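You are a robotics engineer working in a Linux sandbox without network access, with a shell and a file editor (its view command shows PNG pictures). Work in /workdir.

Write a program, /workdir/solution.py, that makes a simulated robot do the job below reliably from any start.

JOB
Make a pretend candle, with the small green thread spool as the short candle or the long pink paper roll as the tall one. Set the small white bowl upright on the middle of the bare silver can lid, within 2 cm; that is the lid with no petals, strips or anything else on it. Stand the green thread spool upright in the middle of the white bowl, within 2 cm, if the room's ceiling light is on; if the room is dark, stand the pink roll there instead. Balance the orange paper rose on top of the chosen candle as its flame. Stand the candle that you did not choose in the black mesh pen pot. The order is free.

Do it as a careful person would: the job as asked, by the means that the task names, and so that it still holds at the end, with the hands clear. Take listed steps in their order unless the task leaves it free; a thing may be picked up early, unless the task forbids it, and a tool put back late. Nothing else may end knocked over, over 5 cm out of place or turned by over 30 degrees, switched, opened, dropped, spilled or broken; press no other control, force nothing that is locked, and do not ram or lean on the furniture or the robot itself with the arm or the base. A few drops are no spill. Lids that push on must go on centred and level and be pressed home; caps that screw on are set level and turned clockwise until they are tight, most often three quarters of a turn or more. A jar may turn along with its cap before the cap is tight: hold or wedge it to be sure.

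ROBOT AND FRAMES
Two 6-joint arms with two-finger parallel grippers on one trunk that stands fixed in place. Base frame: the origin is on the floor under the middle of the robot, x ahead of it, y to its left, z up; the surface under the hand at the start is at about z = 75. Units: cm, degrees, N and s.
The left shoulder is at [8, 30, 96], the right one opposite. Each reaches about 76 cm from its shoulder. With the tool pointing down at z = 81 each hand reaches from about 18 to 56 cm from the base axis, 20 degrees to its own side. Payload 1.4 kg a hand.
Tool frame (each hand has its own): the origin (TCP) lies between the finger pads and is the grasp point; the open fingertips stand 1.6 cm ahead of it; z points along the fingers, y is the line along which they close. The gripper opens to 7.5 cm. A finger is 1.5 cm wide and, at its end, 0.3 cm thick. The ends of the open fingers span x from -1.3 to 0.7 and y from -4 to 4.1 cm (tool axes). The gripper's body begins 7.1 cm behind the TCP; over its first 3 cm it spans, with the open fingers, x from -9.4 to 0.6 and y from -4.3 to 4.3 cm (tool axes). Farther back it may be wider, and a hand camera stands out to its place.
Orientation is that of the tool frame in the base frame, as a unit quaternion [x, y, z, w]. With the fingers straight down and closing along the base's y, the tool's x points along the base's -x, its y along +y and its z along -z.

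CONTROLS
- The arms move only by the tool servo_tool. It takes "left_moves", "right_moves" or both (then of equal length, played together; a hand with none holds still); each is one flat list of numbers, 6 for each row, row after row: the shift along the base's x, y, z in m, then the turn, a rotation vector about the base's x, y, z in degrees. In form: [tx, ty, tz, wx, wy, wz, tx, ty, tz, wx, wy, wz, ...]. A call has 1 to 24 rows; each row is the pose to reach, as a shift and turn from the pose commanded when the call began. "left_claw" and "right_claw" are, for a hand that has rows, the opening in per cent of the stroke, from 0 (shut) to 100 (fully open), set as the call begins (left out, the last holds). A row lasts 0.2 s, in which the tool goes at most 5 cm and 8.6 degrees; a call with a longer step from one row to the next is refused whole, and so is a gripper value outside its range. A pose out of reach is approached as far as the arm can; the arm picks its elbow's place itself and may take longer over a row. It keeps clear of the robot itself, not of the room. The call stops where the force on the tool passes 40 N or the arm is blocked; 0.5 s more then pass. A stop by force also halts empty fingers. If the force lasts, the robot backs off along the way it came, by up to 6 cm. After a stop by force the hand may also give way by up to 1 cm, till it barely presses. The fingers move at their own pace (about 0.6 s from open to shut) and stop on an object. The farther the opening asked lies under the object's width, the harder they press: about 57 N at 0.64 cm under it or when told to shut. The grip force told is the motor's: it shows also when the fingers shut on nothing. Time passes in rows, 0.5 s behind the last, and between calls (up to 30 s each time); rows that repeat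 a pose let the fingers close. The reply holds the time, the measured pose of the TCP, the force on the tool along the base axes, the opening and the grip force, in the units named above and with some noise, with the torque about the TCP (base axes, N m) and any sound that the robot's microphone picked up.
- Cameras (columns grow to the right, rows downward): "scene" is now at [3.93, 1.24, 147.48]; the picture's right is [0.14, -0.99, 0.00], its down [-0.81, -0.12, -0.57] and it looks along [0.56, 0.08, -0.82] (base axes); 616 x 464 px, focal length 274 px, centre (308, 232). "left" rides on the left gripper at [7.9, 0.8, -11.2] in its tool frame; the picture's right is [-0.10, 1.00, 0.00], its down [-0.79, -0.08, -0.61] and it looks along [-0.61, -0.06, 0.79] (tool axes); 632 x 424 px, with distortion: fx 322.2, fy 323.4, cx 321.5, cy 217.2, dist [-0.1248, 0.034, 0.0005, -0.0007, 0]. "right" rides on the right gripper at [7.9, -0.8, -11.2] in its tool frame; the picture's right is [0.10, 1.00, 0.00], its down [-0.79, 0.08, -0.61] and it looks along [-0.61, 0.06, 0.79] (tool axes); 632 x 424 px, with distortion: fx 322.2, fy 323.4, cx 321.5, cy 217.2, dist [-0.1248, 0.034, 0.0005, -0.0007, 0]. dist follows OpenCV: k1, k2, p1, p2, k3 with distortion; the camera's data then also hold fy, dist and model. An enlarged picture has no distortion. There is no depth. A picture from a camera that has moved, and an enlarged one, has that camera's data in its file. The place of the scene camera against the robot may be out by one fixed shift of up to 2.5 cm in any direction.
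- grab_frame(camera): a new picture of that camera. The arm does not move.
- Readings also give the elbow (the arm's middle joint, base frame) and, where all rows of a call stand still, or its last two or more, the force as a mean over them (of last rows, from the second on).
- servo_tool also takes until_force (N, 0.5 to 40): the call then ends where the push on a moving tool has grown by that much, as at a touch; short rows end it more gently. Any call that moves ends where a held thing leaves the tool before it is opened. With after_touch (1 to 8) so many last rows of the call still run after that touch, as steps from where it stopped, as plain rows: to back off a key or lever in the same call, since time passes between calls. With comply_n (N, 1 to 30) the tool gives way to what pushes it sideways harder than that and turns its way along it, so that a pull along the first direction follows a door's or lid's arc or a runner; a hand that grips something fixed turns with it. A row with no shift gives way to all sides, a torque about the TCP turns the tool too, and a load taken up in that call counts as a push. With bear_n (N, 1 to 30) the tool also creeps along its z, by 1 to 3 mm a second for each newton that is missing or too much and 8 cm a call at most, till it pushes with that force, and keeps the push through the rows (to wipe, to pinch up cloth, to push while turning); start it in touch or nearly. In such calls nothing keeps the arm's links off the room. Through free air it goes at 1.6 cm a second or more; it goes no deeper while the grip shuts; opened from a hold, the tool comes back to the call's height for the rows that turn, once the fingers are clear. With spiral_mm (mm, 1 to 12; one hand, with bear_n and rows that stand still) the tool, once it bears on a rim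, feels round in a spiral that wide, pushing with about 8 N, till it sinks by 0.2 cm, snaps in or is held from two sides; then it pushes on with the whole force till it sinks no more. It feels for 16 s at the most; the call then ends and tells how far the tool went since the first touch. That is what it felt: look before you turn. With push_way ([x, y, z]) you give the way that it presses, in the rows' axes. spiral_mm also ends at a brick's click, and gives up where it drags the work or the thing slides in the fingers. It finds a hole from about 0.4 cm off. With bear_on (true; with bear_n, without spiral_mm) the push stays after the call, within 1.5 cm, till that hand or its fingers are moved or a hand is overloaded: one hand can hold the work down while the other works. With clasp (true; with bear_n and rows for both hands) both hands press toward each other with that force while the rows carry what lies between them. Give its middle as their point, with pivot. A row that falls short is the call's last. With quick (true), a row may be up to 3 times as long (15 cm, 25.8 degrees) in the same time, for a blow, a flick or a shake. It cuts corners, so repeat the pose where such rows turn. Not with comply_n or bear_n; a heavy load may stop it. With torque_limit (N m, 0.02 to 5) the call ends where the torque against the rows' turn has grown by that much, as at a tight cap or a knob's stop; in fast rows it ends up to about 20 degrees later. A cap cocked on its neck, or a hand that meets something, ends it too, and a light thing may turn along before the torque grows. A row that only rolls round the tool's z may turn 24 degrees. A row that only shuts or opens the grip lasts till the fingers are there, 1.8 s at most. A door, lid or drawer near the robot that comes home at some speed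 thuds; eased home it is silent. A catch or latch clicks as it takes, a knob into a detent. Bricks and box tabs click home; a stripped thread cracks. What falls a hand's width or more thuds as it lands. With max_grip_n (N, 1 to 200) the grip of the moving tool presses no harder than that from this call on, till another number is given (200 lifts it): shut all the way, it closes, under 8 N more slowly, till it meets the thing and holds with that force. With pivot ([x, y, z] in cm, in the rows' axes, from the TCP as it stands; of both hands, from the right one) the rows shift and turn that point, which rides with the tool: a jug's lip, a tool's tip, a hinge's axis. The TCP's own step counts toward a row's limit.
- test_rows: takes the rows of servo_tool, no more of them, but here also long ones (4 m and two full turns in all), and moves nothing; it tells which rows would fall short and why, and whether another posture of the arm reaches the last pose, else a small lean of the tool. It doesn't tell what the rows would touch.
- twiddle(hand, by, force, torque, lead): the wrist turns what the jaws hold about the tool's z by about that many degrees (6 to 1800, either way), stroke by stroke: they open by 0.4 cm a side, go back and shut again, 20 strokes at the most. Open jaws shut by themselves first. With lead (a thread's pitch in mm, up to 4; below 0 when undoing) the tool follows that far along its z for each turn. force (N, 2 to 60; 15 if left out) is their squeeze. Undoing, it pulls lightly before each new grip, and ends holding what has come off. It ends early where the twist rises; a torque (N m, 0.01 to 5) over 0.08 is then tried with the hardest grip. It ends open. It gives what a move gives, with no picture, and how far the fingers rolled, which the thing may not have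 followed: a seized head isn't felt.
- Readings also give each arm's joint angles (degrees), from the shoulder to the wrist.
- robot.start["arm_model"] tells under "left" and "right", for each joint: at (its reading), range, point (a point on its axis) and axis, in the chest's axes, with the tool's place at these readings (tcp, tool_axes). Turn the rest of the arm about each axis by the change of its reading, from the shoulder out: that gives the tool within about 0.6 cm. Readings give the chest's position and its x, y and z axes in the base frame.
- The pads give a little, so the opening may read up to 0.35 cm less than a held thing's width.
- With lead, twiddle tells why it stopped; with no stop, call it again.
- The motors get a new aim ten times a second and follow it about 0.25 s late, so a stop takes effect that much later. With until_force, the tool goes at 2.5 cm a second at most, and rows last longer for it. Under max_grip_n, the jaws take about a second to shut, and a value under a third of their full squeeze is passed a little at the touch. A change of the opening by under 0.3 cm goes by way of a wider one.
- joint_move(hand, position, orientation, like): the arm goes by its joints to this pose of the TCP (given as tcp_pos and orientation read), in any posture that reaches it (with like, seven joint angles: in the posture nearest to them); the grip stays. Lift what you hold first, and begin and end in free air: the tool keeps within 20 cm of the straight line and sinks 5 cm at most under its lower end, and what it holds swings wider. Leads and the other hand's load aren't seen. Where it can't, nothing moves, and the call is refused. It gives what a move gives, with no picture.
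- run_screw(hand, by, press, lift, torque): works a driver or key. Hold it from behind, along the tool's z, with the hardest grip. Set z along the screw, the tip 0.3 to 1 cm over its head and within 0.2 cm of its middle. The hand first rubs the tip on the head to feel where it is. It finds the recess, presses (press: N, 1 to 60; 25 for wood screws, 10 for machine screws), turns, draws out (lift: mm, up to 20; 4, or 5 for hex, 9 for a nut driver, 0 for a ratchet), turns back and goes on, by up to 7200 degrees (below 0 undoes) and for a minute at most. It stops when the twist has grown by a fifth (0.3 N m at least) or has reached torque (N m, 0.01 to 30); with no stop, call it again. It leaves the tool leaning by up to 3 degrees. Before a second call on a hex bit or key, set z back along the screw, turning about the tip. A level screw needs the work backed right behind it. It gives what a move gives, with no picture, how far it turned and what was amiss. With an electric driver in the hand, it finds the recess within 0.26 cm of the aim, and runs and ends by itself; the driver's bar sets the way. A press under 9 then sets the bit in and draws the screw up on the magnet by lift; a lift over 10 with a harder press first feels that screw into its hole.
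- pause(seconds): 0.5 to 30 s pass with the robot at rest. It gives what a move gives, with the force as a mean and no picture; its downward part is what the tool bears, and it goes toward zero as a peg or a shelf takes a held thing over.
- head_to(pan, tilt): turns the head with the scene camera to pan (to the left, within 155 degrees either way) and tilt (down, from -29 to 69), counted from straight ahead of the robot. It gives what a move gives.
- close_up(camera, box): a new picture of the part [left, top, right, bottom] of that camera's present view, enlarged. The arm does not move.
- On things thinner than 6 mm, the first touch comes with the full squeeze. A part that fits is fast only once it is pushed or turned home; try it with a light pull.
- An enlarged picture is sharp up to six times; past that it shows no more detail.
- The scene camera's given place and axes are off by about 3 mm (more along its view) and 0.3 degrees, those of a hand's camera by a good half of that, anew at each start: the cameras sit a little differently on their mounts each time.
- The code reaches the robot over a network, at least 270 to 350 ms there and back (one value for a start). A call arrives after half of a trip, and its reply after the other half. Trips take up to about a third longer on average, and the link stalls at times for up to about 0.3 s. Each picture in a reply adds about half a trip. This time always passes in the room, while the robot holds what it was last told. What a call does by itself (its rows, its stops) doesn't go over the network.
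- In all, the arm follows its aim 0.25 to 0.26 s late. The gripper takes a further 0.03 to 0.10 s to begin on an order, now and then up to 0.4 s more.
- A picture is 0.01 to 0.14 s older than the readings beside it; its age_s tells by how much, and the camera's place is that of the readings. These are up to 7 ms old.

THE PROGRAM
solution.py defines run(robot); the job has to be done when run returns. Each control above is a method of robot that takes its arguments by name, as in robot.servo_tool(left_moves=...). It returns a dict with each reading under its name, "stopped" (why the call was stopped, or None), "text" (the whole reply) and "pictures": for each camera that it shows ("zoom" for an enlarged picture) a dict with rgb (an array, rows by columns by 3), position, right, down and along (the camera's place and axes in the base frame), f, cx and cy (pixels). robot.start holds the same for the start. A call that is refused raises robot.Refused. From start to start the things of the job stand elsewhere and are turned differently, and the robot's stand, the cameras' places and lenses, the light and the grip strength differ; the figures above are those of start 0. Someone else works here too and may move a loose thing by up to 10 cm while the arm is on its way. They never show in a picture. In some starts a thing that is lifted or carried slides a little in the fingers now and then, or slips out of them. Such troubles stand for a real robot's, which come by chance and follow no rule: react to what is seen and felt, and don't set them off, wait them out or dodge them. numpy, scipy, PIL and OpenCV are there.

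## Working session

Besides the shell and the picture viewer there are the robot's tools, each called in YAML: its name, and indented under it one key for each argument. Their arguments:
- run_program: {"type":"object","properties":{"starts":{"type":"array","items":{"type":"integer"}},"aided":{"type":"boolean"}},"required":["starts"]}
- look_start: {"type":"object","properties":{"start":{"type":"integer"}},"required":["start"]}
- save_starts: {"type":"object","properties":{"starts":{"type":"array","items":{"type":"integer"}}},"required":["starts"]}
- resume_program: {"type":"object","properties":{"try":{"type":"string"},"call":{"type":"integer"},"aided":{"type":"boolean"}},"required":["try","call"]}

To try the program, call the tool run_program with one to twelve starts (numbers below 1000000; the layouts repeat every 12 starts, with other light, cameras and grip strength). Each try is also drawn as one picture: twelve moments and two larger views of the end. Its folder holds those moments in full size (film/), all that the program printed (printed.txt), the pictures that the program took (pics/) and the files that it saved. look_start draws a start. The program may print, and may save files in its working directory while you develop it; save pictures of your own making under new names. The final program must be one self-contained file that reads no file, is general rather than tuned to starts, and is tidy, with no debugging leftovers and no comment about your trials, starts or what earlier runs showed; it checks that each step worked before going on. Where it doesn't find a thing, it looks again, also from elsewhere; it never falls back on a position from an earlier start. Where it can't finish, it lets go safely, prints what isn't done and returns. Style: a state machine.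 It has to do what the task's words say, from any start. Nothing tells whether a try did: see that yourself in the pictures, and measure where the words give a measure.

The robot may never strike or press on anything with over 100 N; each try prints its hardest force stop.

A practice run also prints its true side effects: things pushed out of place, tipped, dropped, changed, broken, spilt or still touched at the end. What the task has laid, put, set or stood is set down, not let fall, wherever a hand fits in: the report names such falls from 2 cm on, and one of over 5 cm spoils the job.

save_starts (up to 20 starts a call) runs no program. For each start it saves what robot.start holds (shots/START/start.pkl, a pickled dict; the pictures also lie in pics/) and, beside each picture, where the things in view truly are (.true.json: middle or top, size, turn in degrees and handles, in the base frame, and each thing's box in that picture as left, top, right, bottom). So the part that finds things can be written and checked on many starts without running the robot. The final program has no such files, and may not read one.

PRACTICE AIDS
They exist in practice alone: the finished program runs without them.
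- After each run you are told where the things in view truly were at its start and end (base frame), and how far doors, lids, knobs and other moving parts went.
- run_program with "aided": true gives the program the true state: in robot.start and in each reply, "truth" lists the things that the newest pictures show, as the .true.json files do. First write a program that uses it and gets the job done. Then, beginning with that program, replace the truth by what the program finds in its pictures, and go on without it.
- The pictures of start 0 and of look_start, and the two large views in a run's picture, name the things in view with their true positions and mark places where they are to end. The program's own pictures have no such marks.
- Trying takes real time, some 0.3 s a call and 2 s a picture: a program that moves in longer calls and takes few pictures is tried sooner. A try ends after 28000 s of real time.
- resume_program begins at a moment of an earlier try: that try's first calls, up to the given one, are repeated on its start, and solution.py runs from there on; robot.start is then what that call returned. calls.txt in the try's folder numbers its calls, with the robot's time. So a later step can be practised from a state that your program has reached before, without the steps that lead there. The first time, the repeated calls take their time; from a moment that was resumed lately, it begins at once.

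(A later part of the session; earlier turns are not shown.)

View /workdir/runs/002_start7/pics/000_scene.png

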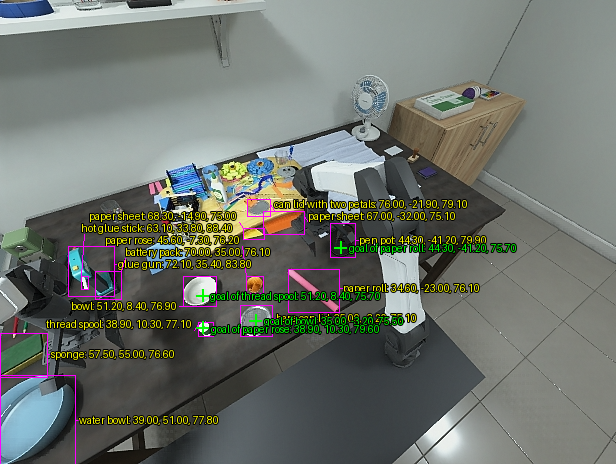

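```bash
cd /workdir; python3 -c "
import json,pickle,numpy as np,os
from PIL import Image
S=sorted(int(s) for s in os.listdir('shots'))
W=Image.new('RGB',(308*7,232*4));k=0
for s in S:
    d=pickle.load(open(f'shots/{s}/start.pkl','rb'))
    print(s,s%12,[round(float(d['pictures'][c]['rgb'].mean())) for c in ['scene','left','right']],d['pictures']['left']['f'],d['pictures']['right']['f'], d['pictures']['left']['dist'])
    if s>=12:
        W.paste(Image.fromarray(d['pictures']['scene']['rgb']).resize((308,232)),(308*(k%7),232*(k//7)));k+=1
W.save('pics/m2.png')
W=Image.new('RGB',(632*3,424*4));k=0
for s in [1,3,6,10,11,17]:
  d=pickle.load(open(f'shots/{s}/start.pkl','rb'))
  for c in ['left','right']:
    W.paste(Image.fromarray(d['pictures'][c]['rgb']),(632*(k%3),424*(k//3)));k+=1
W.save('pics/m3.png')
"
```

```text
0 0 [111, 117, 97] 322.2 322.2 [-0.1248  0.034   0.0005 -0.0007  0.    ]
1 1 [112, 104, 87] 322.2 322.2 [-0.1248  0.034   0.0005 -0.0007  0.    ]
2 2 [125, 103, 95] 322.2 322.2 [-0.1248  0.034   0.0005 -0.0007  0.    ]
3 3 [109, 117, 92] 322.2 322.2 [-0.1248  0.034   0.0005 -0.0007  0.    ]
4 4 [92, 119, 91] 322.2 322.2 [-0.1248  0.034   0.0005 -0.0007  0.    ]
5 5 [117, 100, 84] 322.2 322.2 [-0.1248  0.034   0.0005 -0.0007  0.    ]
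6 6 [112, 114, 88] 322.2 322.2 [-0.1248  0.034   0.0005 -0.0007  0.    ]
7 7 [113, 106, 91] 322.2 322.2 [-0.1248  0.034   0.0005 -0.0007  0.    ]
8 8 [100, 102, 99] 322.2 322.2 [-0.1248  0.034   0.0005 -0.0007  0.    ]
9 9 [116, 112, 88] 322.2 322.2 [-0.1248  0.034   0.0005 -0.0007  0.    ]
10 10 [99, 106, 76] 322.2 322.2 [-0.1248  0.034   0.0005 -0.0007  0.    ]
11 11 [108, 117, 93] 322.2 322.2 [-0.1248  0.034   0.0005 -0.0007  0.    ]
12 0 [120, 121, 91] 322.2 322.2 [-0.1248  0.034   0.0005 -0.0007  0.    ]
13 1 [104, 98, 68] 322.2 322.2 [-0.1248  0.034   0.0005 -0.0007  0.    ]
14 2 [114, 112, 81] 322.2 322.2 [-0.1248  0.034   0.0005 -0.0007  0.    ]
15 3 [109, 115, 100] 322.2 322.2 [-0.1248  0.034   0.0005 -0.0007  0.    ]
16 4 [109, 114, 90] 322.2 322.2 [-0.1248  0.034   0.0005 -0.0007  0.    ]
17 5 [113, 142, 106] 322.2 322.2 [-0.1248  0.034   0.0005 -0.0007  0.    ]
18 6 [118, 90, 86] 322.2 322.2 [-0.1248  0.034   0.0005 -0.0007  0.    ]
19 7 [105, 83, 83] 322.2 322.2 [-0.1248  0.034   0.0005 -0.0007  0.    ]
20 8 [98, 112, 91] 322.2 322.2 [-0.1248  0.034   0.0005 -0.0007  0.    ]
21 9 [115, 96, 107] 322.2 322.2 [-0.1248  0.034   0.0005 -0.0007  0.    ]
22 10 [98, 114, 95] 322.2 322.2 [-0.1248  0.034   0.0005 -0.0007  0.    ]
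23 11 [95, 94, 80] 322.2 322.2 [-0.1248  0.034   0.0005 -0.0007  0.    ]
101 5 [115, 100, 87] 322.2 322.2 [-0.1248  0.034   0.0005 -0.0007  0.    ]
202 10 [107, 107, 89] 322.2 322.2 [-0.1248  0.034   0.0005 -0.0007  0.    ]
303 3 [101, 107, 99] 322.2 322.2 [-0.1248  0.034   0.0005 -0.0007  0.    ]
404 8 [108, 107, 88] 322.2 322.2 [-0.1248  0.034   0.0005 -0.0007  0.    ]
505 1 [115, 127, 93] 322.2 322.2 [-0.1248  0.034   0.0005 -0.0007  0.    ]
606 6 [110, 115, 102] 322.2 322.2 [-0.1248  0.034   0.0005 -0.0007  0.    ]
707 11 [98, 140, 90] 322.2 322.2 [-0.1248  0.034   0.0005 -0.0007  0.    ]
808 4 [108, 122, 92] 322.2 322.2 [-0.1248  0.034   0.0005 -0.0007  0.    ]
909 9 [99, 117, 106] 322.2 322.2 [-0.1248  0.034   0.0005 -0.0007  0.    ]
1010 2 [110, 104, 98] 322.2 322.2 [-0.1248  0.034   0.0005 -0.0007  0.    ]
5111 11 [118, 118, 80] 322.2 322.2 [-0.1248  0.034   0.0005 -0.0007  0.    ]
77212 4 [116, 108, 93] 322.2 322.2 [-0.1248  0.034   0.0005 -0.0007  0.    ]
123413 5 [103, 107, 69] 322.2 322.2 [-0.1248  0.034   0.0005 -0.0007  0.    ]
500014 10 [106, 117, 98] 322.2 322.2 [-0.1248  0.034   0.0005 -0.0007  0.    ]
900015 3 [102, 115, 85] 322.2 322.2 [-0.1248  0.034   0.0005 -0.0007  0.    ]
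999999 3 [94, 113, 82] 322.2 322.2 [-0.1248  0.034   0.0005 -0.0007  0.    ]
```

View /workdir/pics/m2.png

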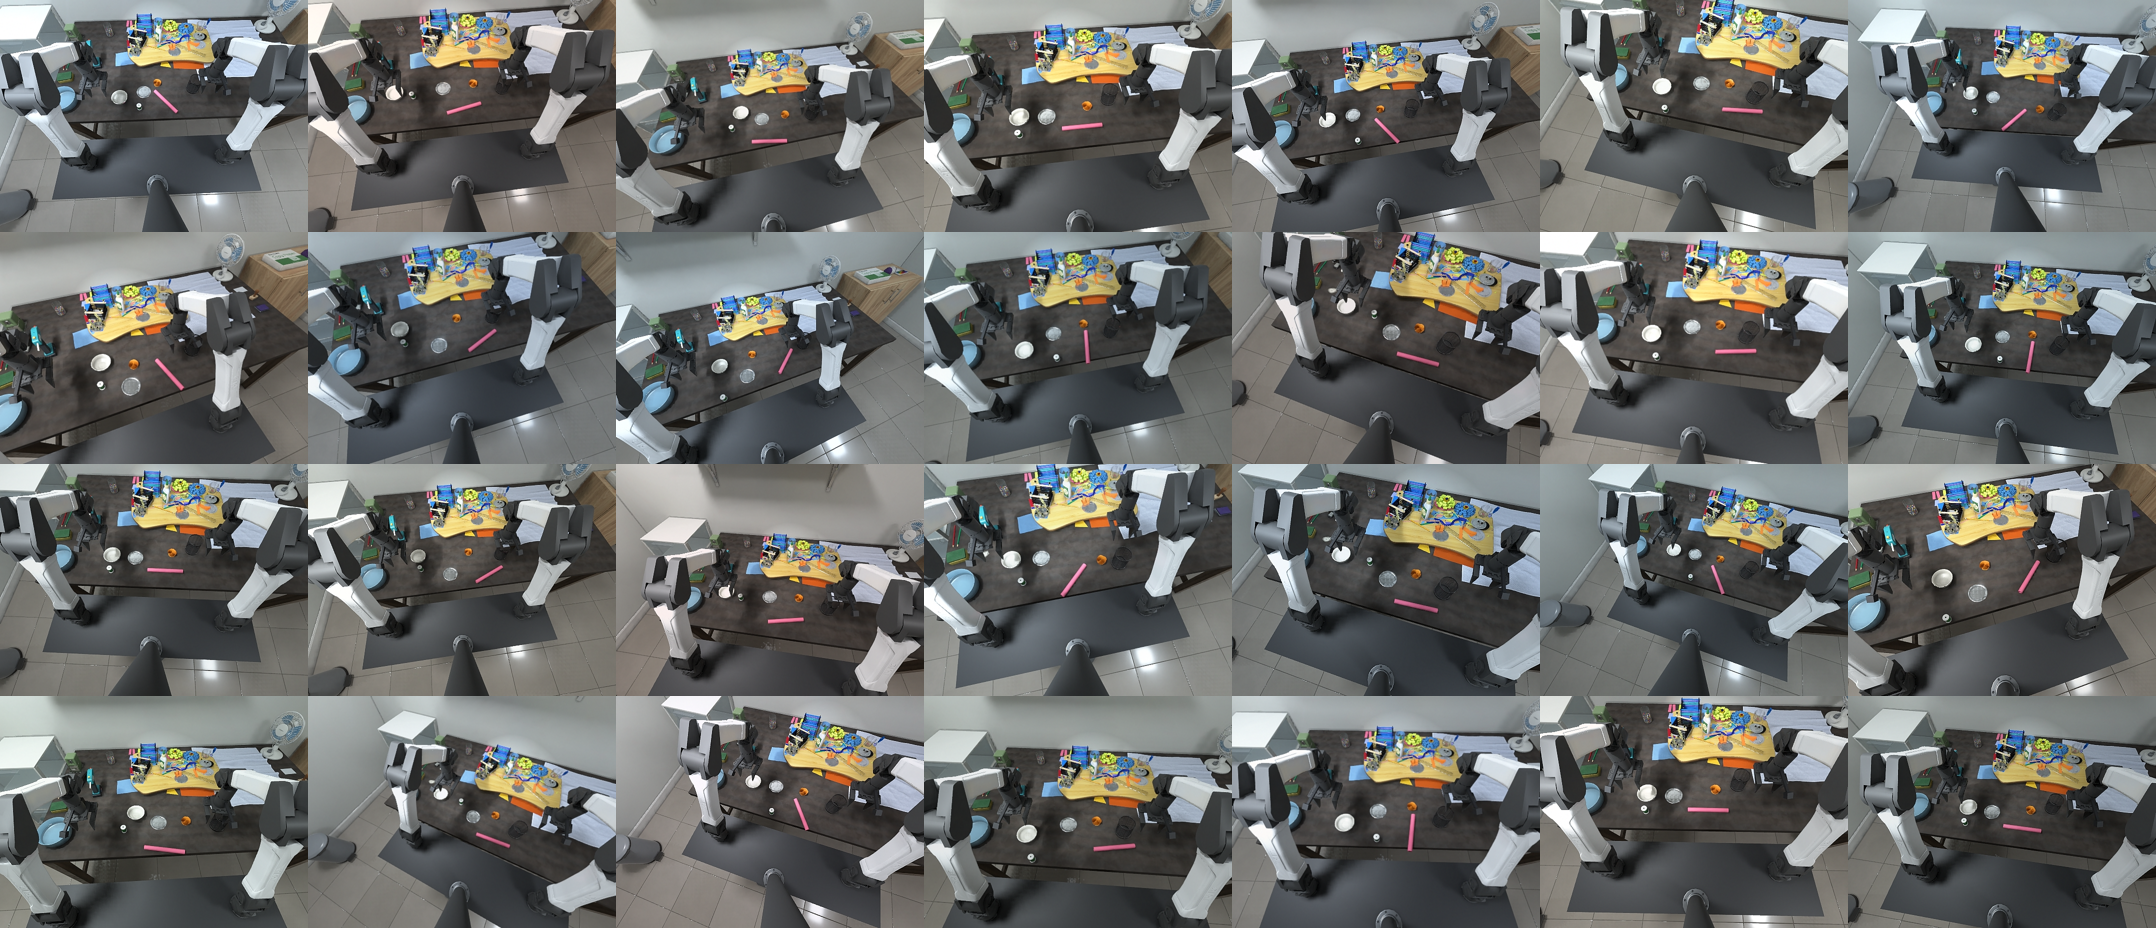

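View /workdir/pics/m3.png

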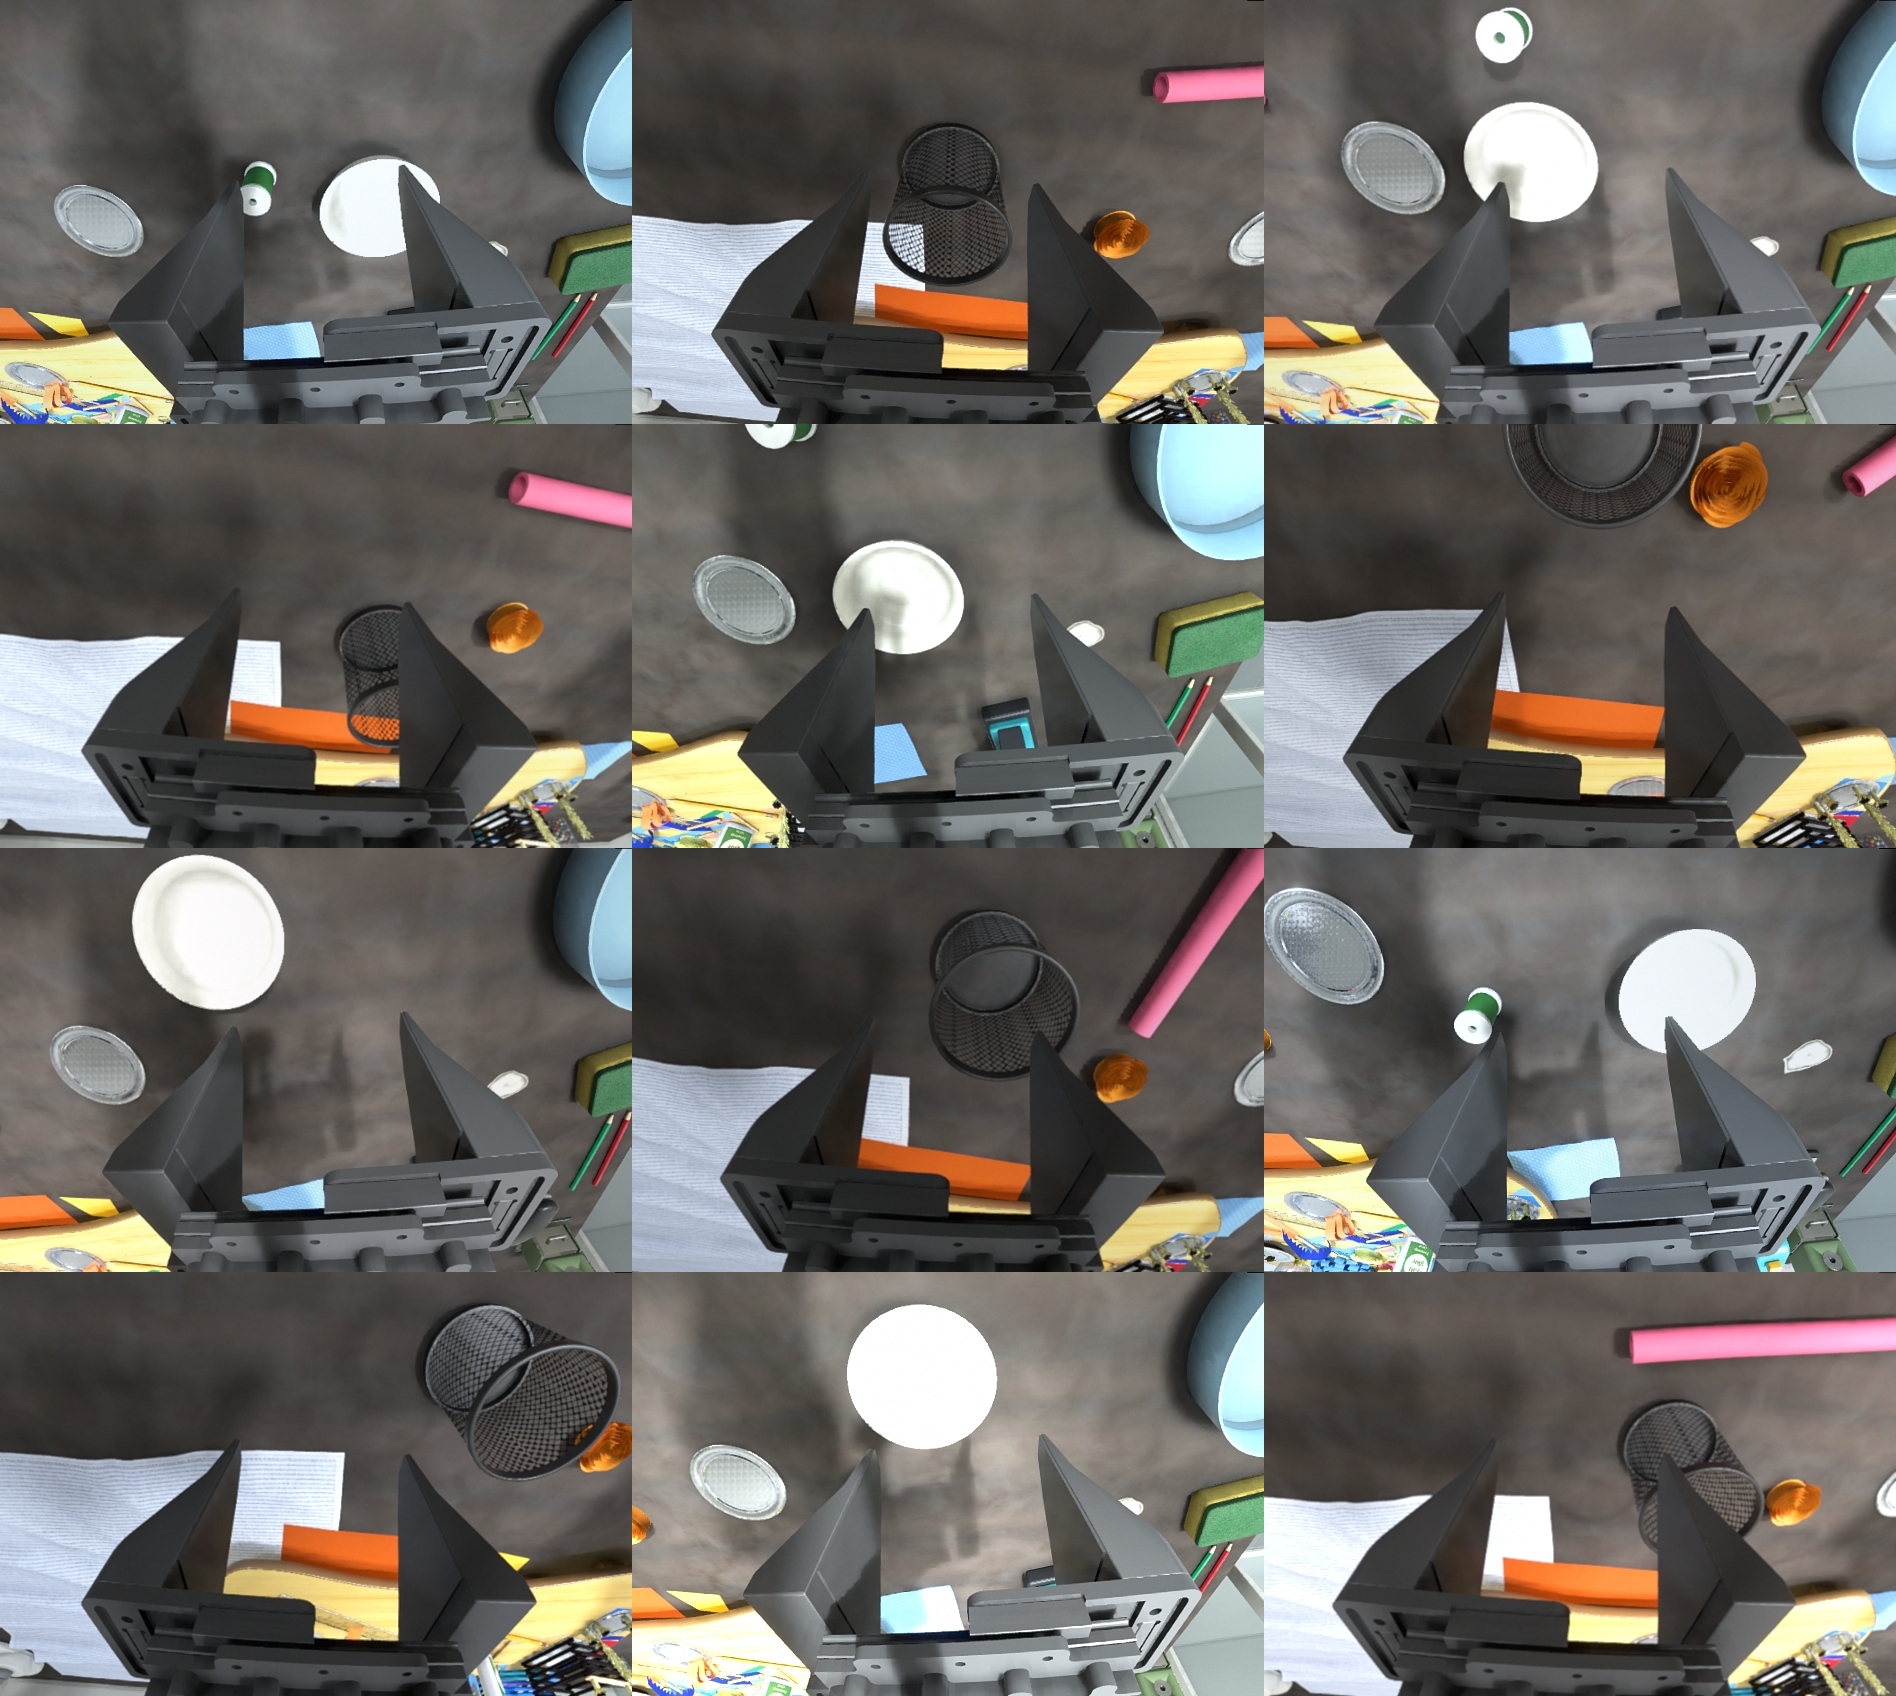

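```bash
cd /workdir; cat > solution.py <<'EOF'
import numpy as np, pickle, time, os
def run(robot):
    print(os.getcwd(), os.listdir('.'))
    s=robot.start
    print([k for k in s], dir(robot))
    T={t['name']:t for t in s['truth']} if isinstance(s['truth'],list) else None
    print(type(s['truth']), str(s['truth'])[:600])
    r=robot.head_to(pan=0,tilt=-29); print(r['text'], list(r['pictures']))
    r=robot.head_to(pan=0,tilt=58); print(r['text'], list(r['pictures']))
    p=r['pictures']['scene']
    def proj(X):
        d=np.array(X)-p['position']
        return p['cx']+p['f']*d@p['right']/(d@p['along']),p['cy']+p['f']*d@p['down']/(d@p['along'])
    for X in [(44.2,21.2,77),(49.7,6.2,75),(37.5,8.9,77),(55.6,-3,76),(50.8,-26.4,80)]:
        u,v=proj(X)
        r=robot.close_up(camera='scene',box=[int(u-40),int(v-30),int(u+40),int(v+30)])
        z=r['pictures']['zoom']; print(r['text'][:80],{k:(x if k!='rgb' else x.shape) for k,x in z.items()})
    t=time.time()
    r=robot.servo_tool(left_moves=[0,0,0.03,0,0,0, 0,-0.03,0.05,0,0,0, 0,-0.06,0.05,0,0,0]); print(r['text'], list(r['pictures']), time.time()-t)
    print({k:v for k,v in r.items() if k not in('pictures','text','truth')})
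    r=robot.pause(seconds=1); print(r['text'])
    r=robot.test_rows(left_moves=[0.2,-0.2,-0.1,0,0,0]); print(r['text'],list(r))
    r=robot.joint_move(hand='left',position=[40,25,95],orientation=[0,1,0,0]); print(r['text'],list(r['pictures']))
    r=robot.grab_frame(camera='left'); print(r['text'],list(r['pictures']))
    r=robot.close_up(camera='left',box=[100,50,416,262]); print(r['text'],{k:(x if k!='rgb' else x.shape) for k,x in r['pictures']['zoom'].items()})
EOF
```

```text
(no output)
```

run_program:
  starts: [0]
  aided: true

```text
start 0: the program crashed; ended at 5 s after 2 calls; force stops 0; side effects: none; picture: runs/004_start0/film.png
truly, at the start (base frame, cm): bowl middle [44.2, 21.2, 76.9], turned -67.0 degrees; bare can lid middle [49.7, 6.2, 75.1], turned 176.0 degrees; thread spool middle [37.5, 8.9, 77.1], turned 36.0 degrees; bead bowl top [44.2, 21.2, 75.7], turned -67.0 degrees; paper rose middle [55.6, -3.0, 76.2], turned -34.0 degrees; paper roll middle [41.4, -7.6, 76.1], turned 39.0 degrees; pen pot middle [50.8, -26.4, 79.9], turned -47.0 degrees; water bowl middle [44.0, 56.0, 77.8], turned -90.0 degrees; paper sheet middle [72.0, -27.0, 75.1]; glue gun middle [77.1, 40.4, 83.8], turned 10.0 degrees; battery pack middle [75.0, 40.0, 76.1], turned 10.0 degrees; sponge middle [62.5, 60.0, 76.6]; paper sheet middle [73.3, -9.9, 75.0]; paper scrap middle [77.4, 15.0, 79.0]; wiping cloth middle [79.9, 20.3, 75.1]; paper scrap middle [79.2, 12.5, 79.0]
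truly, at the end (base frame, cm): bowl middle [44.2, 21.2, 76.9], turned -67.0 degrees; bare can lid middle [49.7, 6.2, 75.1], turned 176.0 degrees; thread spool middle [37.5, 8.9, 77.1], turned 36.0 degrees; bead bowl top [44.2, 21.2, 75.7], turned -67.0 degrees; paper rose middle [55.6, -3.0, 76.2], turned -34.0 degrees; paper roll middle [41.4, -7.6, 76.1], turned 39.0 degrees; pen pot middle [50.8, -26.4, 79.9], turned -47.0 degrees; water bowl middle [44.0, 56.0, 77.8], turned -90.0 degrees; paper sheet middle [72.0, -27.0, 75.1]; glue gun middle [77.1, 40.4, 83.8], turned 10.0 degrees; battery pack middle [75.0, 40.0, 76.1], turned 10.0 degrees; sponge middle [62.5, 60.0, 76.6]; paper sheet middle [73.3, -9.9, 75.0]; paper scrap middle [77.4, 15.0, 79.0]; wiping cloth middle [79.9, 20.3, 75.1]; paper scrap middle [79.2, 12.5, 79.0]
asshook__', '__weakref__', '_answer', '_n', 'start']
<class 'list'> [{'name': 'bowl', 'centre': [44.2, 21.2, 76.9], 'size': [10.0, 9.8, 3.7], 'yaw': -67.0, 'tilt': 0, 'foot_top_z': [75.0, 78.7]}, {'name': 'bare can lid', 'centre': [49.7, 6.2, 75.1], 'size': [9.5, 9.5, 0.2], 'yaw': 176.0, 'tilt': 0, 'foot_top_z': [75.0, 75.2]}, {'name': 'thread spool', 'centre': [37.5, 8.9, 77.1], 'size': [2.8, 2.8, 4.3], 'yaw': 36.0, 'tilt': 0, 'foot_top_z': [75.0, 79.3]}, {'name': 'bead bowl', 'top': [44.2, 21.2, 75.7], 'size': [4.7, 4.7], 'yaw': -67.0}, {'name': 'paper rose', 'centre': [55.6, -3.0, 76.2], 'size': [5.2, 5.2, 2.4], 'yaw': -34.0, 'tilt': 0, 'foot_top_z': [75.0,
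clock: 2.2
left_tcp_pos: [39.78, 30.05, 88.55]
left_orientation: [0.004, 1.0, 0.003, 0.002]
left_ft_force: [0.2, 0.5, 0.1]
left_torque: [-0.01, 0.02, 0.02]
left_gripper_width: 7.49
left_gripper_force: 0.0
left_joint angles: [0.2, 26.7, 0.0, 93.2, 59.9, 90.4, -0.3]
left_elbow: [19.84, 29.93, 119.69]
right_tcp_pos: [39.73, -30.26, 88.47]
right_orientation: [0.001, 1.0, -0.003, 0.001]
right_ft_force: [-1.3, 0.6, 0.4]
right_torque: [-0.05, -0.02, 0.0]
right_gripper_width: 7.49
right_gripper_force: 0.1
right_joint angles: [-0.3, 26.7, 0.0, 93.3, 59.8, 90.3, -0.2]
right_elbow: [19.92, -30.14, 119.5]
chest position: [0.01, 0.0, 95.99]
chest axes: [[1.0, 0.0, 0.0], [0.0, 1.0, 0.0], [0.0, 0.0, 1.0]]
head pan, tilt: [0.1, -28.6] []
clock: 4.5
left_tcp_pos: [39.78, 30.05, 88.55]
left_orientation: [0.004, 1.0, 0.003, 0.002]
left_ft_force: [-0.8, 0.8, -0.9]
left_torque: [-0.01, -0.01, 0.02]
left_gripper_width: 7.49
left_gripper_force: 0.1
left_joint angles: [0.2, 26.7, 0.0, 93.2, 59.9, 90.4, -0.3]
left_elbow: [19.84, 29.93, 119.69]
right_tcp_pos: [39.73, -30.26, 88.47]
right_orientation: [0.001, 1.0, -0.003, 0.001]
right_ft_force: [-0.1, 0.3, 0.3]
right_torque: [0.0, -0.01, 0.02]
right_gripper_width: 7.49
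right_gripper_force: 0.1
right_joint angles: [-0.3, 26.7, 0.0, 93.3, 59.8, 90.3, -0.2]
right_elbow: [19.92, -30.14, 119.5]
chest position: [0.01, 0.0, 95.99]
chest axes: [[1.0, 0.0, 0.0], [0.0, 1.0, 0.0], [0.0, 0.0, 1.0]]
head pan, tilt: [0.1, 58.1] []
Traceback (most recent call last):
  File "solution.py", line 10, in run
    p=r['pictures']['scene']
      ~~~~~~~~~~~~~^^^^^^^^^
KeyError: 'scene'
```

```bash
cd /workdir; head -c 300 runs/004_start0/printed.txt; cat > solution.py <<'EOF'
import numpy as np, pickle, time, os
def run(robot):
    s=robot.start
    for pan in (0,90,-90,150):
        r=robot.head_to(pan=pan,tilt=-29); robot.grab_frame(camera='scene')
    r=robot.head_to(pan=0,tilt=58); r=robot.grab_frame(camera='scene'); print(list(r))
    p=r['pictures']['scene']
    def proj(X):
        d=np.array(X)-p['position']
        return p['cx']+p['f']*d@p['right']/(d@p['along']),p['cy']+p['f']*d@p['down']/(d@p['along'])
    for X in [(44.2,21.2,77),(49.7,6.2,75),(37.5,8.9,77),(55.6,-3,76),(50.8,-26.4,80)]:
        u,v=proj(X)
        t=time.time()
        r=robot.close_up(camera='scene',box=[int(u-40),int(v-30),int(u+40),int(v+30)])
        z=r['pictures']['zoom']; print(time.time()-t,r['text'][:80],{k:(x if k!='rgb' else x.shape) for k,x in z.items()})
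    t=time.time()
    r=robot.servo_tool(left_moves=[0,0,0.03,0,0,0, 0,-0.03,0.05,0,0,0, 0,-0.06,0.05,0,0,0]); print(r['text'], list(r['pictures']), time.time()-t)
    print(list(r))
    r=robot.pause(seconds=1); print(r['text'][:200])
    r=robot.test_rows(left_moves=[0.2,-0.2,-0.1,0,0,0]); print(r['text'],list(r))
    r=robot.joint_move(hand='left',position=[40,25,95],orientation=[0,1,0,0]); print(r['text'][:300],list(r['pictures']))
    r=robot.grab_frame(camera='left'); print(r['text'][:100],list(r['pictures']))
    r=robot.close_up(camera='left',box=[100,50,416,262]); print(r['text'][:100],{k:(x if k!='rgb' else x.shape) for k,x in r['pictures']['zoom'].items()})
EOF
```

```text
/workdir/runs/004_start0 ['.link', 'solution.py', 'printed.txt', 'pics']
['stopped', 'text', 'clock', 'left_tcp_pos', 'left_orientation', 'left_ft_force', 'left_torque', 'left_gripper_width', 'left_gripper_force', 'left_joint angles', 'left_elbow', 'right_tcp_pos', 'right_orientation', 'right_ft_for
```

run_program:
  starts: [0]
  aided: true

```text
start 0: the program ran to its end; ended at 26 s after 21 calls; force stops 0; side effects: none; picture: runs/005_start0/film.png
truly, at the start (base frame, cm): bowl middle [44.2, 21.2, 76.9], turned -67.0 degrees; bare can lid middle [49.7, 6.2, 75.1], turned 176.0 degrees; thread spool middle [37.5, 8.9, 77.1], turned 36.0 degrees; bead bowl top [44.2, 21.2, 75.7], turned -67.0 degrees; paper rose middle [55.6, -3.0, 76.2], turned -34.0 degrees; paper roll middle [41.4, -7.6, 76.1], turned 39.0 degrees; pen pot middle [50.8, -26.4, 79.9], turned -47.0 degrees; water bowl middle [44.0, 56.0, 77.8], turned -90.0 degrees; paper sheet middle [72.0, -27.0, 75.1]; glue gun middle [77.1, 40.4, 83.8], turned 10.0 degrees; battery pack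 middle [75.0, 40.0, 76.1], turned 10.0 degrees; sponge middle [62.5, 60.0, 76.6]; paper sheet middle [73.3, -9.9, 75.0]; paper scrap middle [77.4, 15.0, 79.0]; wiping cloth middle [79.9, 20.3, 75.1]; paper scrap middle [79.2, 12.5, 79.0]
truly, at the end (base frame, cm): bowl middle [44.2, 21.2, 76.9], turned -67.0 degrees; bare can lid middle [49.7, 6.2, 75.1], turned 176.0 degrees; thread spool middle [37.5, 8.9, 77.1], turned 36.0 degrees; bead bowl top [44.2, 21.2, 75.7], turned -67.0 degrees; paper rose middle [55.6, -3.0, 76.2], turned -34.0 degrees; paper roll middle [41.4, -7.6, 76.1], turned 39.0 degrees; pen pot middle [50.8, -26.4, 79.9], turned -47.0 degrees; paper sheet middle [72.0, -27.0, 75.1]; water bowl middle [44.0, 56.0, 77.8], turned -90.0 degrees; paper sheet middle [73.3, -9.9, 75.0]; paper scrap middle [77.4, 15.0, 79.0]; paper scrap middle [79.2, 12.5, 79.0]; can lid with two petals middle [81.0, -16.9, 79.1], turned -90.0 degrees; wiping cloth middle [79.9, 20.3, 75.1]
': array([-0.8479,  0.001 , -0.5301]), 'along': array([ 5.301e-01, -6.000e-04, -8.479e-01]), 'f': 2108.2, 'cx': -369.6, 'cy': 347.5, 'age_s': 0.031, 'rgb': (464, 616, 3)}
clock: 21.8
left_tcp_pos: [39.63, 24.22, 93.28]
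left_orientation: [0.006, 1.0, 0.003, -0.001]
left_ft_force: [-6.3, 1.0, -2.7]
left_torque: [-0.04, -0.08, -0.06]
left_gripper_width: 7.49
left_gripper_force: 0.1
left_joint angles: [8.9, 25.6, 0.0, 83.8, 70.7, 90.3, 8.2]
left_elbow: [19.49, 28.1, 119.8]
right_tcp_pos: [39.73, -30.32, 88.47]
right_orientation: [0.001, 1.0, -0.003, 0.001]
right_ft_force: [1.0, 0.1, -0.2]
right_torque: [-0.06, 0.01, -0.03]
right_gripper_width: 7.49
right_gripper_force: 0.0
right_joint angles: [-0.3, 26.7, 0.0, 93.3, 59.8, 90.3, -0.2]
right_elbow: [19.92, -30.14, 119.5]
left joints allow a turn about the tool's z of: [130.0, -110.0]
chest position: [0.01, 0.0, 95.99]
chest axes: [[1.0, 0.0, 0.0], [0.0, 1.0, 0.0], [0.0, 0.0, 1.0]]
head pan, tilt: [-0.1, 58.0] [] 1.714712381362915
['stopped', 'text', 'clock', 'left_tcp_pos', 'left_orientation', 'left_ft_force', 'left_torque', 'left_gripper_width', 'left_gripper_force', 'left_joint angles', 'left_elbow', 'right_tcp_pos', 'right_orientation', 'right_ft_force', 'right_torque', 'right_gripper_width', 'right_gripper_force', 'right_joint angles', 'right_elbow', "left joints allow a turn about the tool's z of", 'chest position', 'chest axes', 'head pan, tilt', 'truth', 'pictures']
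clock: 23.6
left_tcp_pos: [39.68, 24.21, 93.33]
left_orientation: [0.006, 1.0, 0.003, 0.001]
left_ft_force: [-2.9, 0.7, -2.2]
left_mean force: [-2.53, 0.71, -1.35]
left_torque: [-0.02, -0.05, -0.03]
l
left hand would fall short: row 1 (row 1: joint 4 at its end (1 is at the shoulder); short by 15.0 cm and 0.0 degrees; no clear posture reaches the last pose from here) ['stopped', 'text', 'left hand would fall short', 'truth', 'pictures']
clock: 25.1
left_tcp_pos: [39.93, 24.87, 94.88]
left_orientation: [0.002, 1.0, 0.002, 0.001]
left_ft_force: [-3.3, 0.2, -1.3]
left_torque: [-0.02, -0.02, 0.04]
left_gripper_width: 7.49
left_gripper_force: 0.0
left_joint angles: [7.8, 25.6, 0.0, 80.2, 74.1, 90.3, 7.6]
left_elbow: [19.24, 28.46, 119.8 []
taken ['left']
1.84 times; it has an f, cx and cy of its own {'position': array([ 31.99,  25.56, 106.07]), 'right': array([0.1007, 0.9949, 0.0047]), 'down': array([ 0.7855, -0.0824,  0.6135]), 'along': array([ 0.6107, -0.0581, -0.7898]), 'f': 592.7, 'cx': 446.8, 'cy': 334.3, 'age_s': 0.029, 'rgb': (421, 632, 3)}
```

```bash
cd /workdir; mkdir -p dev; cat > dev/mont.py <<'EOF'
import sys
from PIL import Image, ImageDraw
# usage: mont.py out cols width files...
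out,cols,w=sys.argv[1],int(sys.argv[2]),int(sys.argv[3]); fs=sys.argv[4:]
h=int(w*0.75)
W=Image.new('RGB',(w*cols,h*((len(fs)+cols-1)//cols)))
for k,f in enumerate(fs):
    im=Image.open(f).convert('RGB'); s=min(w/im.width,h/im.height); im=im.resize((int(im.width*s),int(im.height*s)),Image.LANCZOS)
    ImageDraw.Draw(im).text((3,3),'/'.join(f.split('/')[-3:]).replace('/pics','')[-34:],fill=(255,255,0))
    W.paste(im,(w*(k%cols),h*(k//cols)))
W.save(out)
EOF
ls runs/005_start0/ runs/005_start0/pics | head -60; cat runs/005_start0/calls.txt | cut -c1-150; head -8 runs/005_start0/printed.txt | cut -c1-130; python3 dev/mont.py pics/a.png 4 400 $(ls runs/005_start0/pics/*.png | grep -v 000_)
```

```text
runs/005_start0/:
calls.txt
film
film.png
pics
printed.txt
solution.py

runs/005_start0/pics:
000_left.json
000_left.png
000_right.json
000_right.png
000_scene.json
000_scene.png
002_scene.json
002_scene.png
004_scene.json
004_scene.png
006_scene.json
006_scene.png
008_scene.json
008_scene.png
010_scene.json
010_scene.png
011_zoom.json
011_zoom.png
012_zoom.json
012_zoom.png
013_zoom.json
013_zoom.png
014_zoom.json
014_zoom.png
015_zoom.json
015_zoom.png
021_left.json
021_left.png
022_zoom.json
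022_zoom.png
1 2.2 s head_to
2 2.5 s grab_frame
3 5.0 s head_to
4 5.4 s grab_frame
5 9.0 s head_to
6 9.3 s grab_frame
7 13.7 s head_to
8 14.0 s grab_frame
9 17.2 s head_to
10 17.6 s grab_frame
11 18.1 s close_up
12 18.7 s close_up
13 19.1 s close_up
14 19.7 s close_up
15 20.2 s close_up
16 21.8 s servo_tool
17 23.6 s pause
18 24.0 s test_rows
19 25.1 s joint_move
20 25.4 s grab_frame
21 26.0 s close_up
['stopped', 'text', 'taken', 'truth', 'pictures']
1.2577018737792969 7.70 times; it has an f, cx and cy of its own {'position': array([ 3.6200e+00, -1.0000e-02,  1.4707e+02]), 'rig
1.1593639850616455 7.70 times; it has an f, cx and cy of its own {'position': array([ 3.6200e+00, -1.0000e-02,  1.4707e+02]), 'rig
1.0040323734283447 7.70 times; it has an f, cx and cy of its own {'position': array([ 3.6200e+00, -1.0000e-02,  1.4707e+02]), 'rig
1.4841747283935547 7.70 times; it has an f, cx and cy of its own {'position': array([ 3.6200e+00, -1.0000e-02,  1.4707e+02]), 'rig
1.4458448886871338 7.70 times; it has an f, cx and cy of its own {'position': array([ 3.6200e+00, -1.0000e-02,  1.4707e+02]), 'rig
clock: 21.8
left_tcp_pos: [39.63, 24.22, 93.28]
```

View /workdir/pics/a.png

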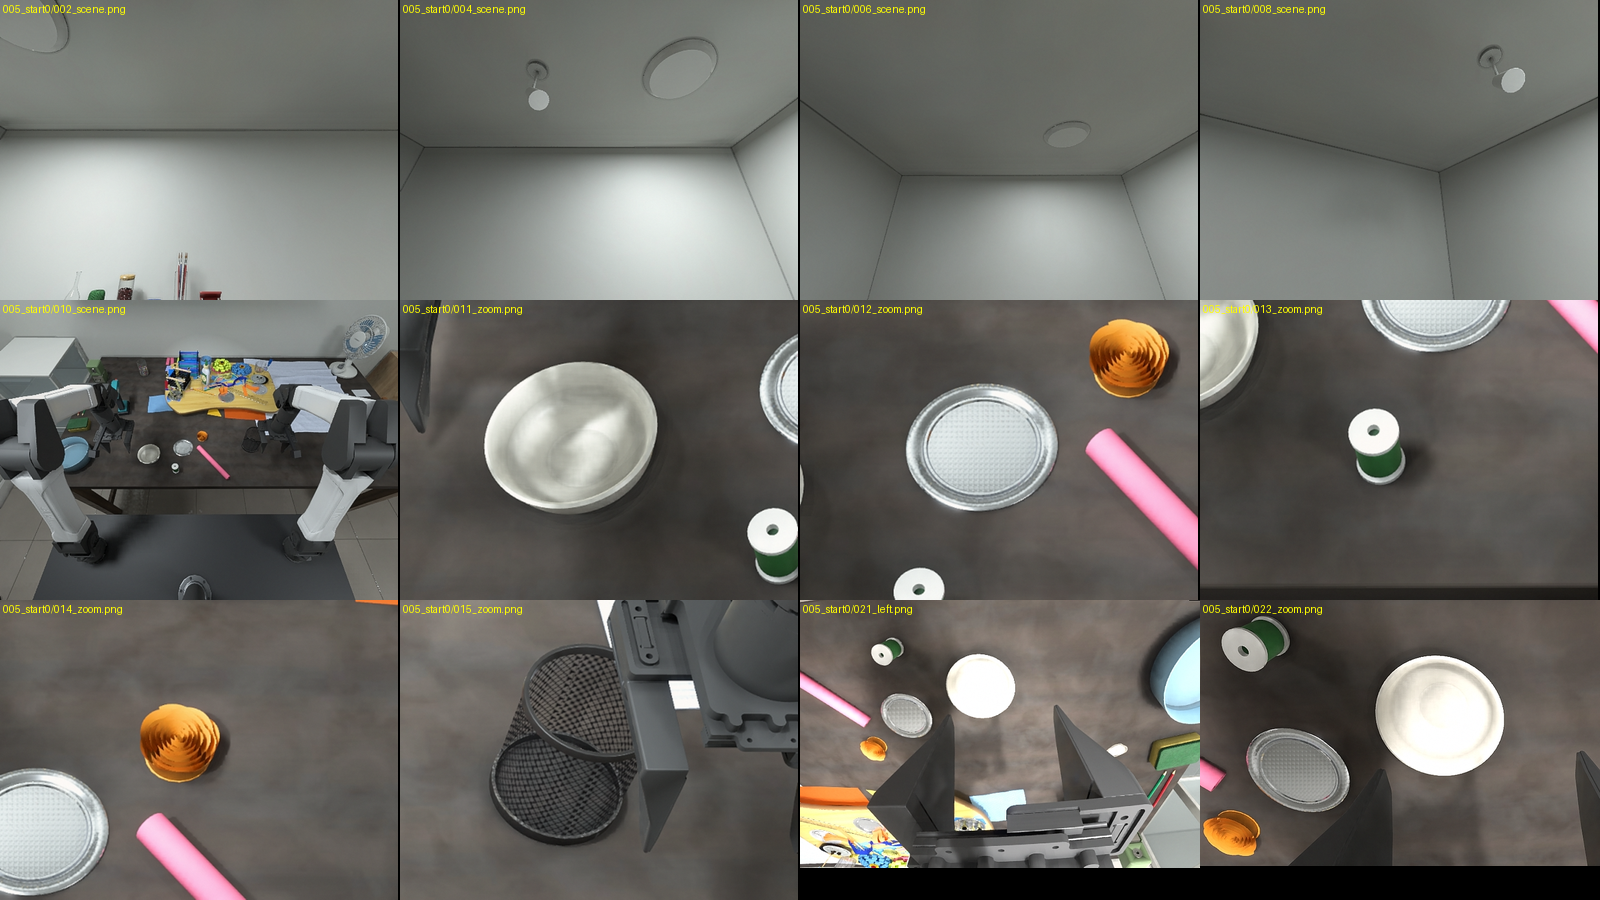

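```bash
cd /workdir; cat > dev/lib.py <<'EOF'
import numpy as np, cv2, pickle
from scipy.spatial.transform import Rotation as Rot
def rotv(v): return Rot.from_rotvec(np.asarray(v,float),degrees=True).as_matrix()
def vecr(R): return Rot.from_matrix(R).as_rotvec(degrees=True)
DOWN=np.diag([-1.,1,-1])
def tool(yaw,tilt=0,side=0): return rotv([0,0,yaw])@rotv([side,0,0])@rotv([0,-tilt,0])@DOWN
class Kin:
    def __init__(s,m,chest):
        k=[0,1,3,4,5,6]
        s.at=np.array(m['at'])[k]; s.rng=np.array(m['range'])[k]; s.pt=np.array(m['point'])[k]+chest; s.ax=np.array(m['axis'])[k]
        s.ax/=np.linalg.norm(s.ax,axis=1)[:,None]
        s.tcp=np.array(m['tcp'])+chest; u,_,v=np.linalg.svd(np.array(m['tool_axes']).T); s.R=u@v
    def fk(s,q):
        R=np.eye(3);t=np.zeros(3);P=[];A=[]
        for i in range(6):
            P.append(R@s.pt[i]+t);A.append(R@s.ax[i])
            Q=cv2.Rodrigues(s.ax[i]*np.radians(q[i]-s.at[i]))[0]
            t=t+R@(s.pt[i]-Q@s.pt[i]);R=R@Q
        return R@s.tcp+t,R@s.R,np.array(P),np.array(A)
    def ik(s,p,R,q=None):
        q=np.array(s.at if q is None else q,float)
        for it in range(60):
            p1,R1,P,A=s.fk(q)
            e=np.r_[p-p1,20*cv2.Rodrigues(R@R1.T)[0].ravel()]
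            if np.linalg.norm(e)<0.02: break
            J=np.r_[np.cross(A,p1-P).T,20*A.T]
            d=np.degrees(np.linalg.solve(J.T@J+0.5*np.eye(6),J.T@e)); d*=min(1,20/np.abs(d).max())
            q=np.clip(q+d,s.rng[:,0],s.rng[:,1])
        return q,np.linalg.norm(e),np.minimum(q-s.rng[:,0],s.rng[:,1]-q).min()
class Bot:
    def __init__(s,robot):
        s.r=robot; s.last=dict(robot.start); s.log=[]
    def upd(s,r):
        s.last.update({k:v for k,v in r.items() if k!='pictures'}); return r
    def pose(s,h): return np.array(s.last[h+'_tcp_pos']),Rot.from_quat(s.last[h+'_orientation']).as_matrix()
    def rel(s,h,d,w=(0,0,0),step=3.,hold=0,**kw):
        d=np.array(d,float);w=np.array(w,float)
        n=int(max(1,np.ceil(np.linalg.norm(d)/step),np.ceil(np.linalg.norm(w)/8.)))
        n=min(n,24-hold)
        rows=[np.r_[d/100,w]*min(1,(i+1)/n) for i in range(n+hold)]
        if 'claw' in kw: kw[h+'_claw']=kw.pop('claw')
        return s.upd(s.r.servo_tool(**{h+'_moves':[float(x) for x in np.ravel(rows)]},**kw))
    def go(s,h,p,R=None,**kw):
        p0,R0=s.pose(h)
        return s.rel(h,np.array(p)-p0,(0,0,0) if R is None else vecr(R@R0.T),**kw)
    def snap(s,c,tag='',box=None):
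        r=s.r.grab_frame(camera=c) if box is None else s.r.close_up(camera=c,box=[int(b) for b in box])
        p=list(r['pictures'].values())[0]
        s.log.append(dict(cam=c,tag=tag,pic=p,state={k:v for k,v in s.last.items() if k not in('pictures','truth')},truth=r.get('truth')))
        return p
    def save(s): pickle.dump(s.log,open('log.pkl','wb'))
    def show(s,h,tag=''):
        p,R=s.pose(h); l=s.last
        print(tag,l['clock'],p.round(2),'F',l[h+'_ft_force'],'w',l[h+'_gripper_width'],l[h+'_gripper_force'],l['stopped'] or '')
EOF
cat > solution.py <<'EOF'
import sys; sys.path.insert(0,'/workdir/dev')
from lib import *
def run(robot):
    b=Bot(robot)
    robot.head_to(pan=0,tilt=58)
    b.rel('right',[-5,-8,12])
    b.snap('left','start')
    for h,poses in (('left',[((40,25,95),0,0),((42,15,92),-25,0),((42,15,86),-25,0),((42,15,92),-25,0),((47,10,90),-25,15),((50,6,90),-25,25),((50,6,84),-25,25),((42,12,92),-70,0),((42,12,92),30,0),((42,12,92),70,0),((42,15,92),-25,0),((35,40,100),0,0)]),
                    ('right',[((40,-10,97),20,0),((42,0,92),35,0),((42,0,86),35,0),((52,0,90),35,25),((42,0,92),80,0),((42,0,92),-10,0),((42,0,92),35,0)])):
        for p,y,t in poses:
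            b.go(h,p,tool(y,t)); q,R=b.pose(h)
            print(h,p,y,t,'err',(q-p).round(2),vecr(R@tool(y,t).T).round(1),b.last[h+'_ft_force'],b.last[h+'_joint angles'],b.last['stopped'])
            b.snap(h,str((p,y,t)))
    b.save()
EOF
```

```text
(no output)
```

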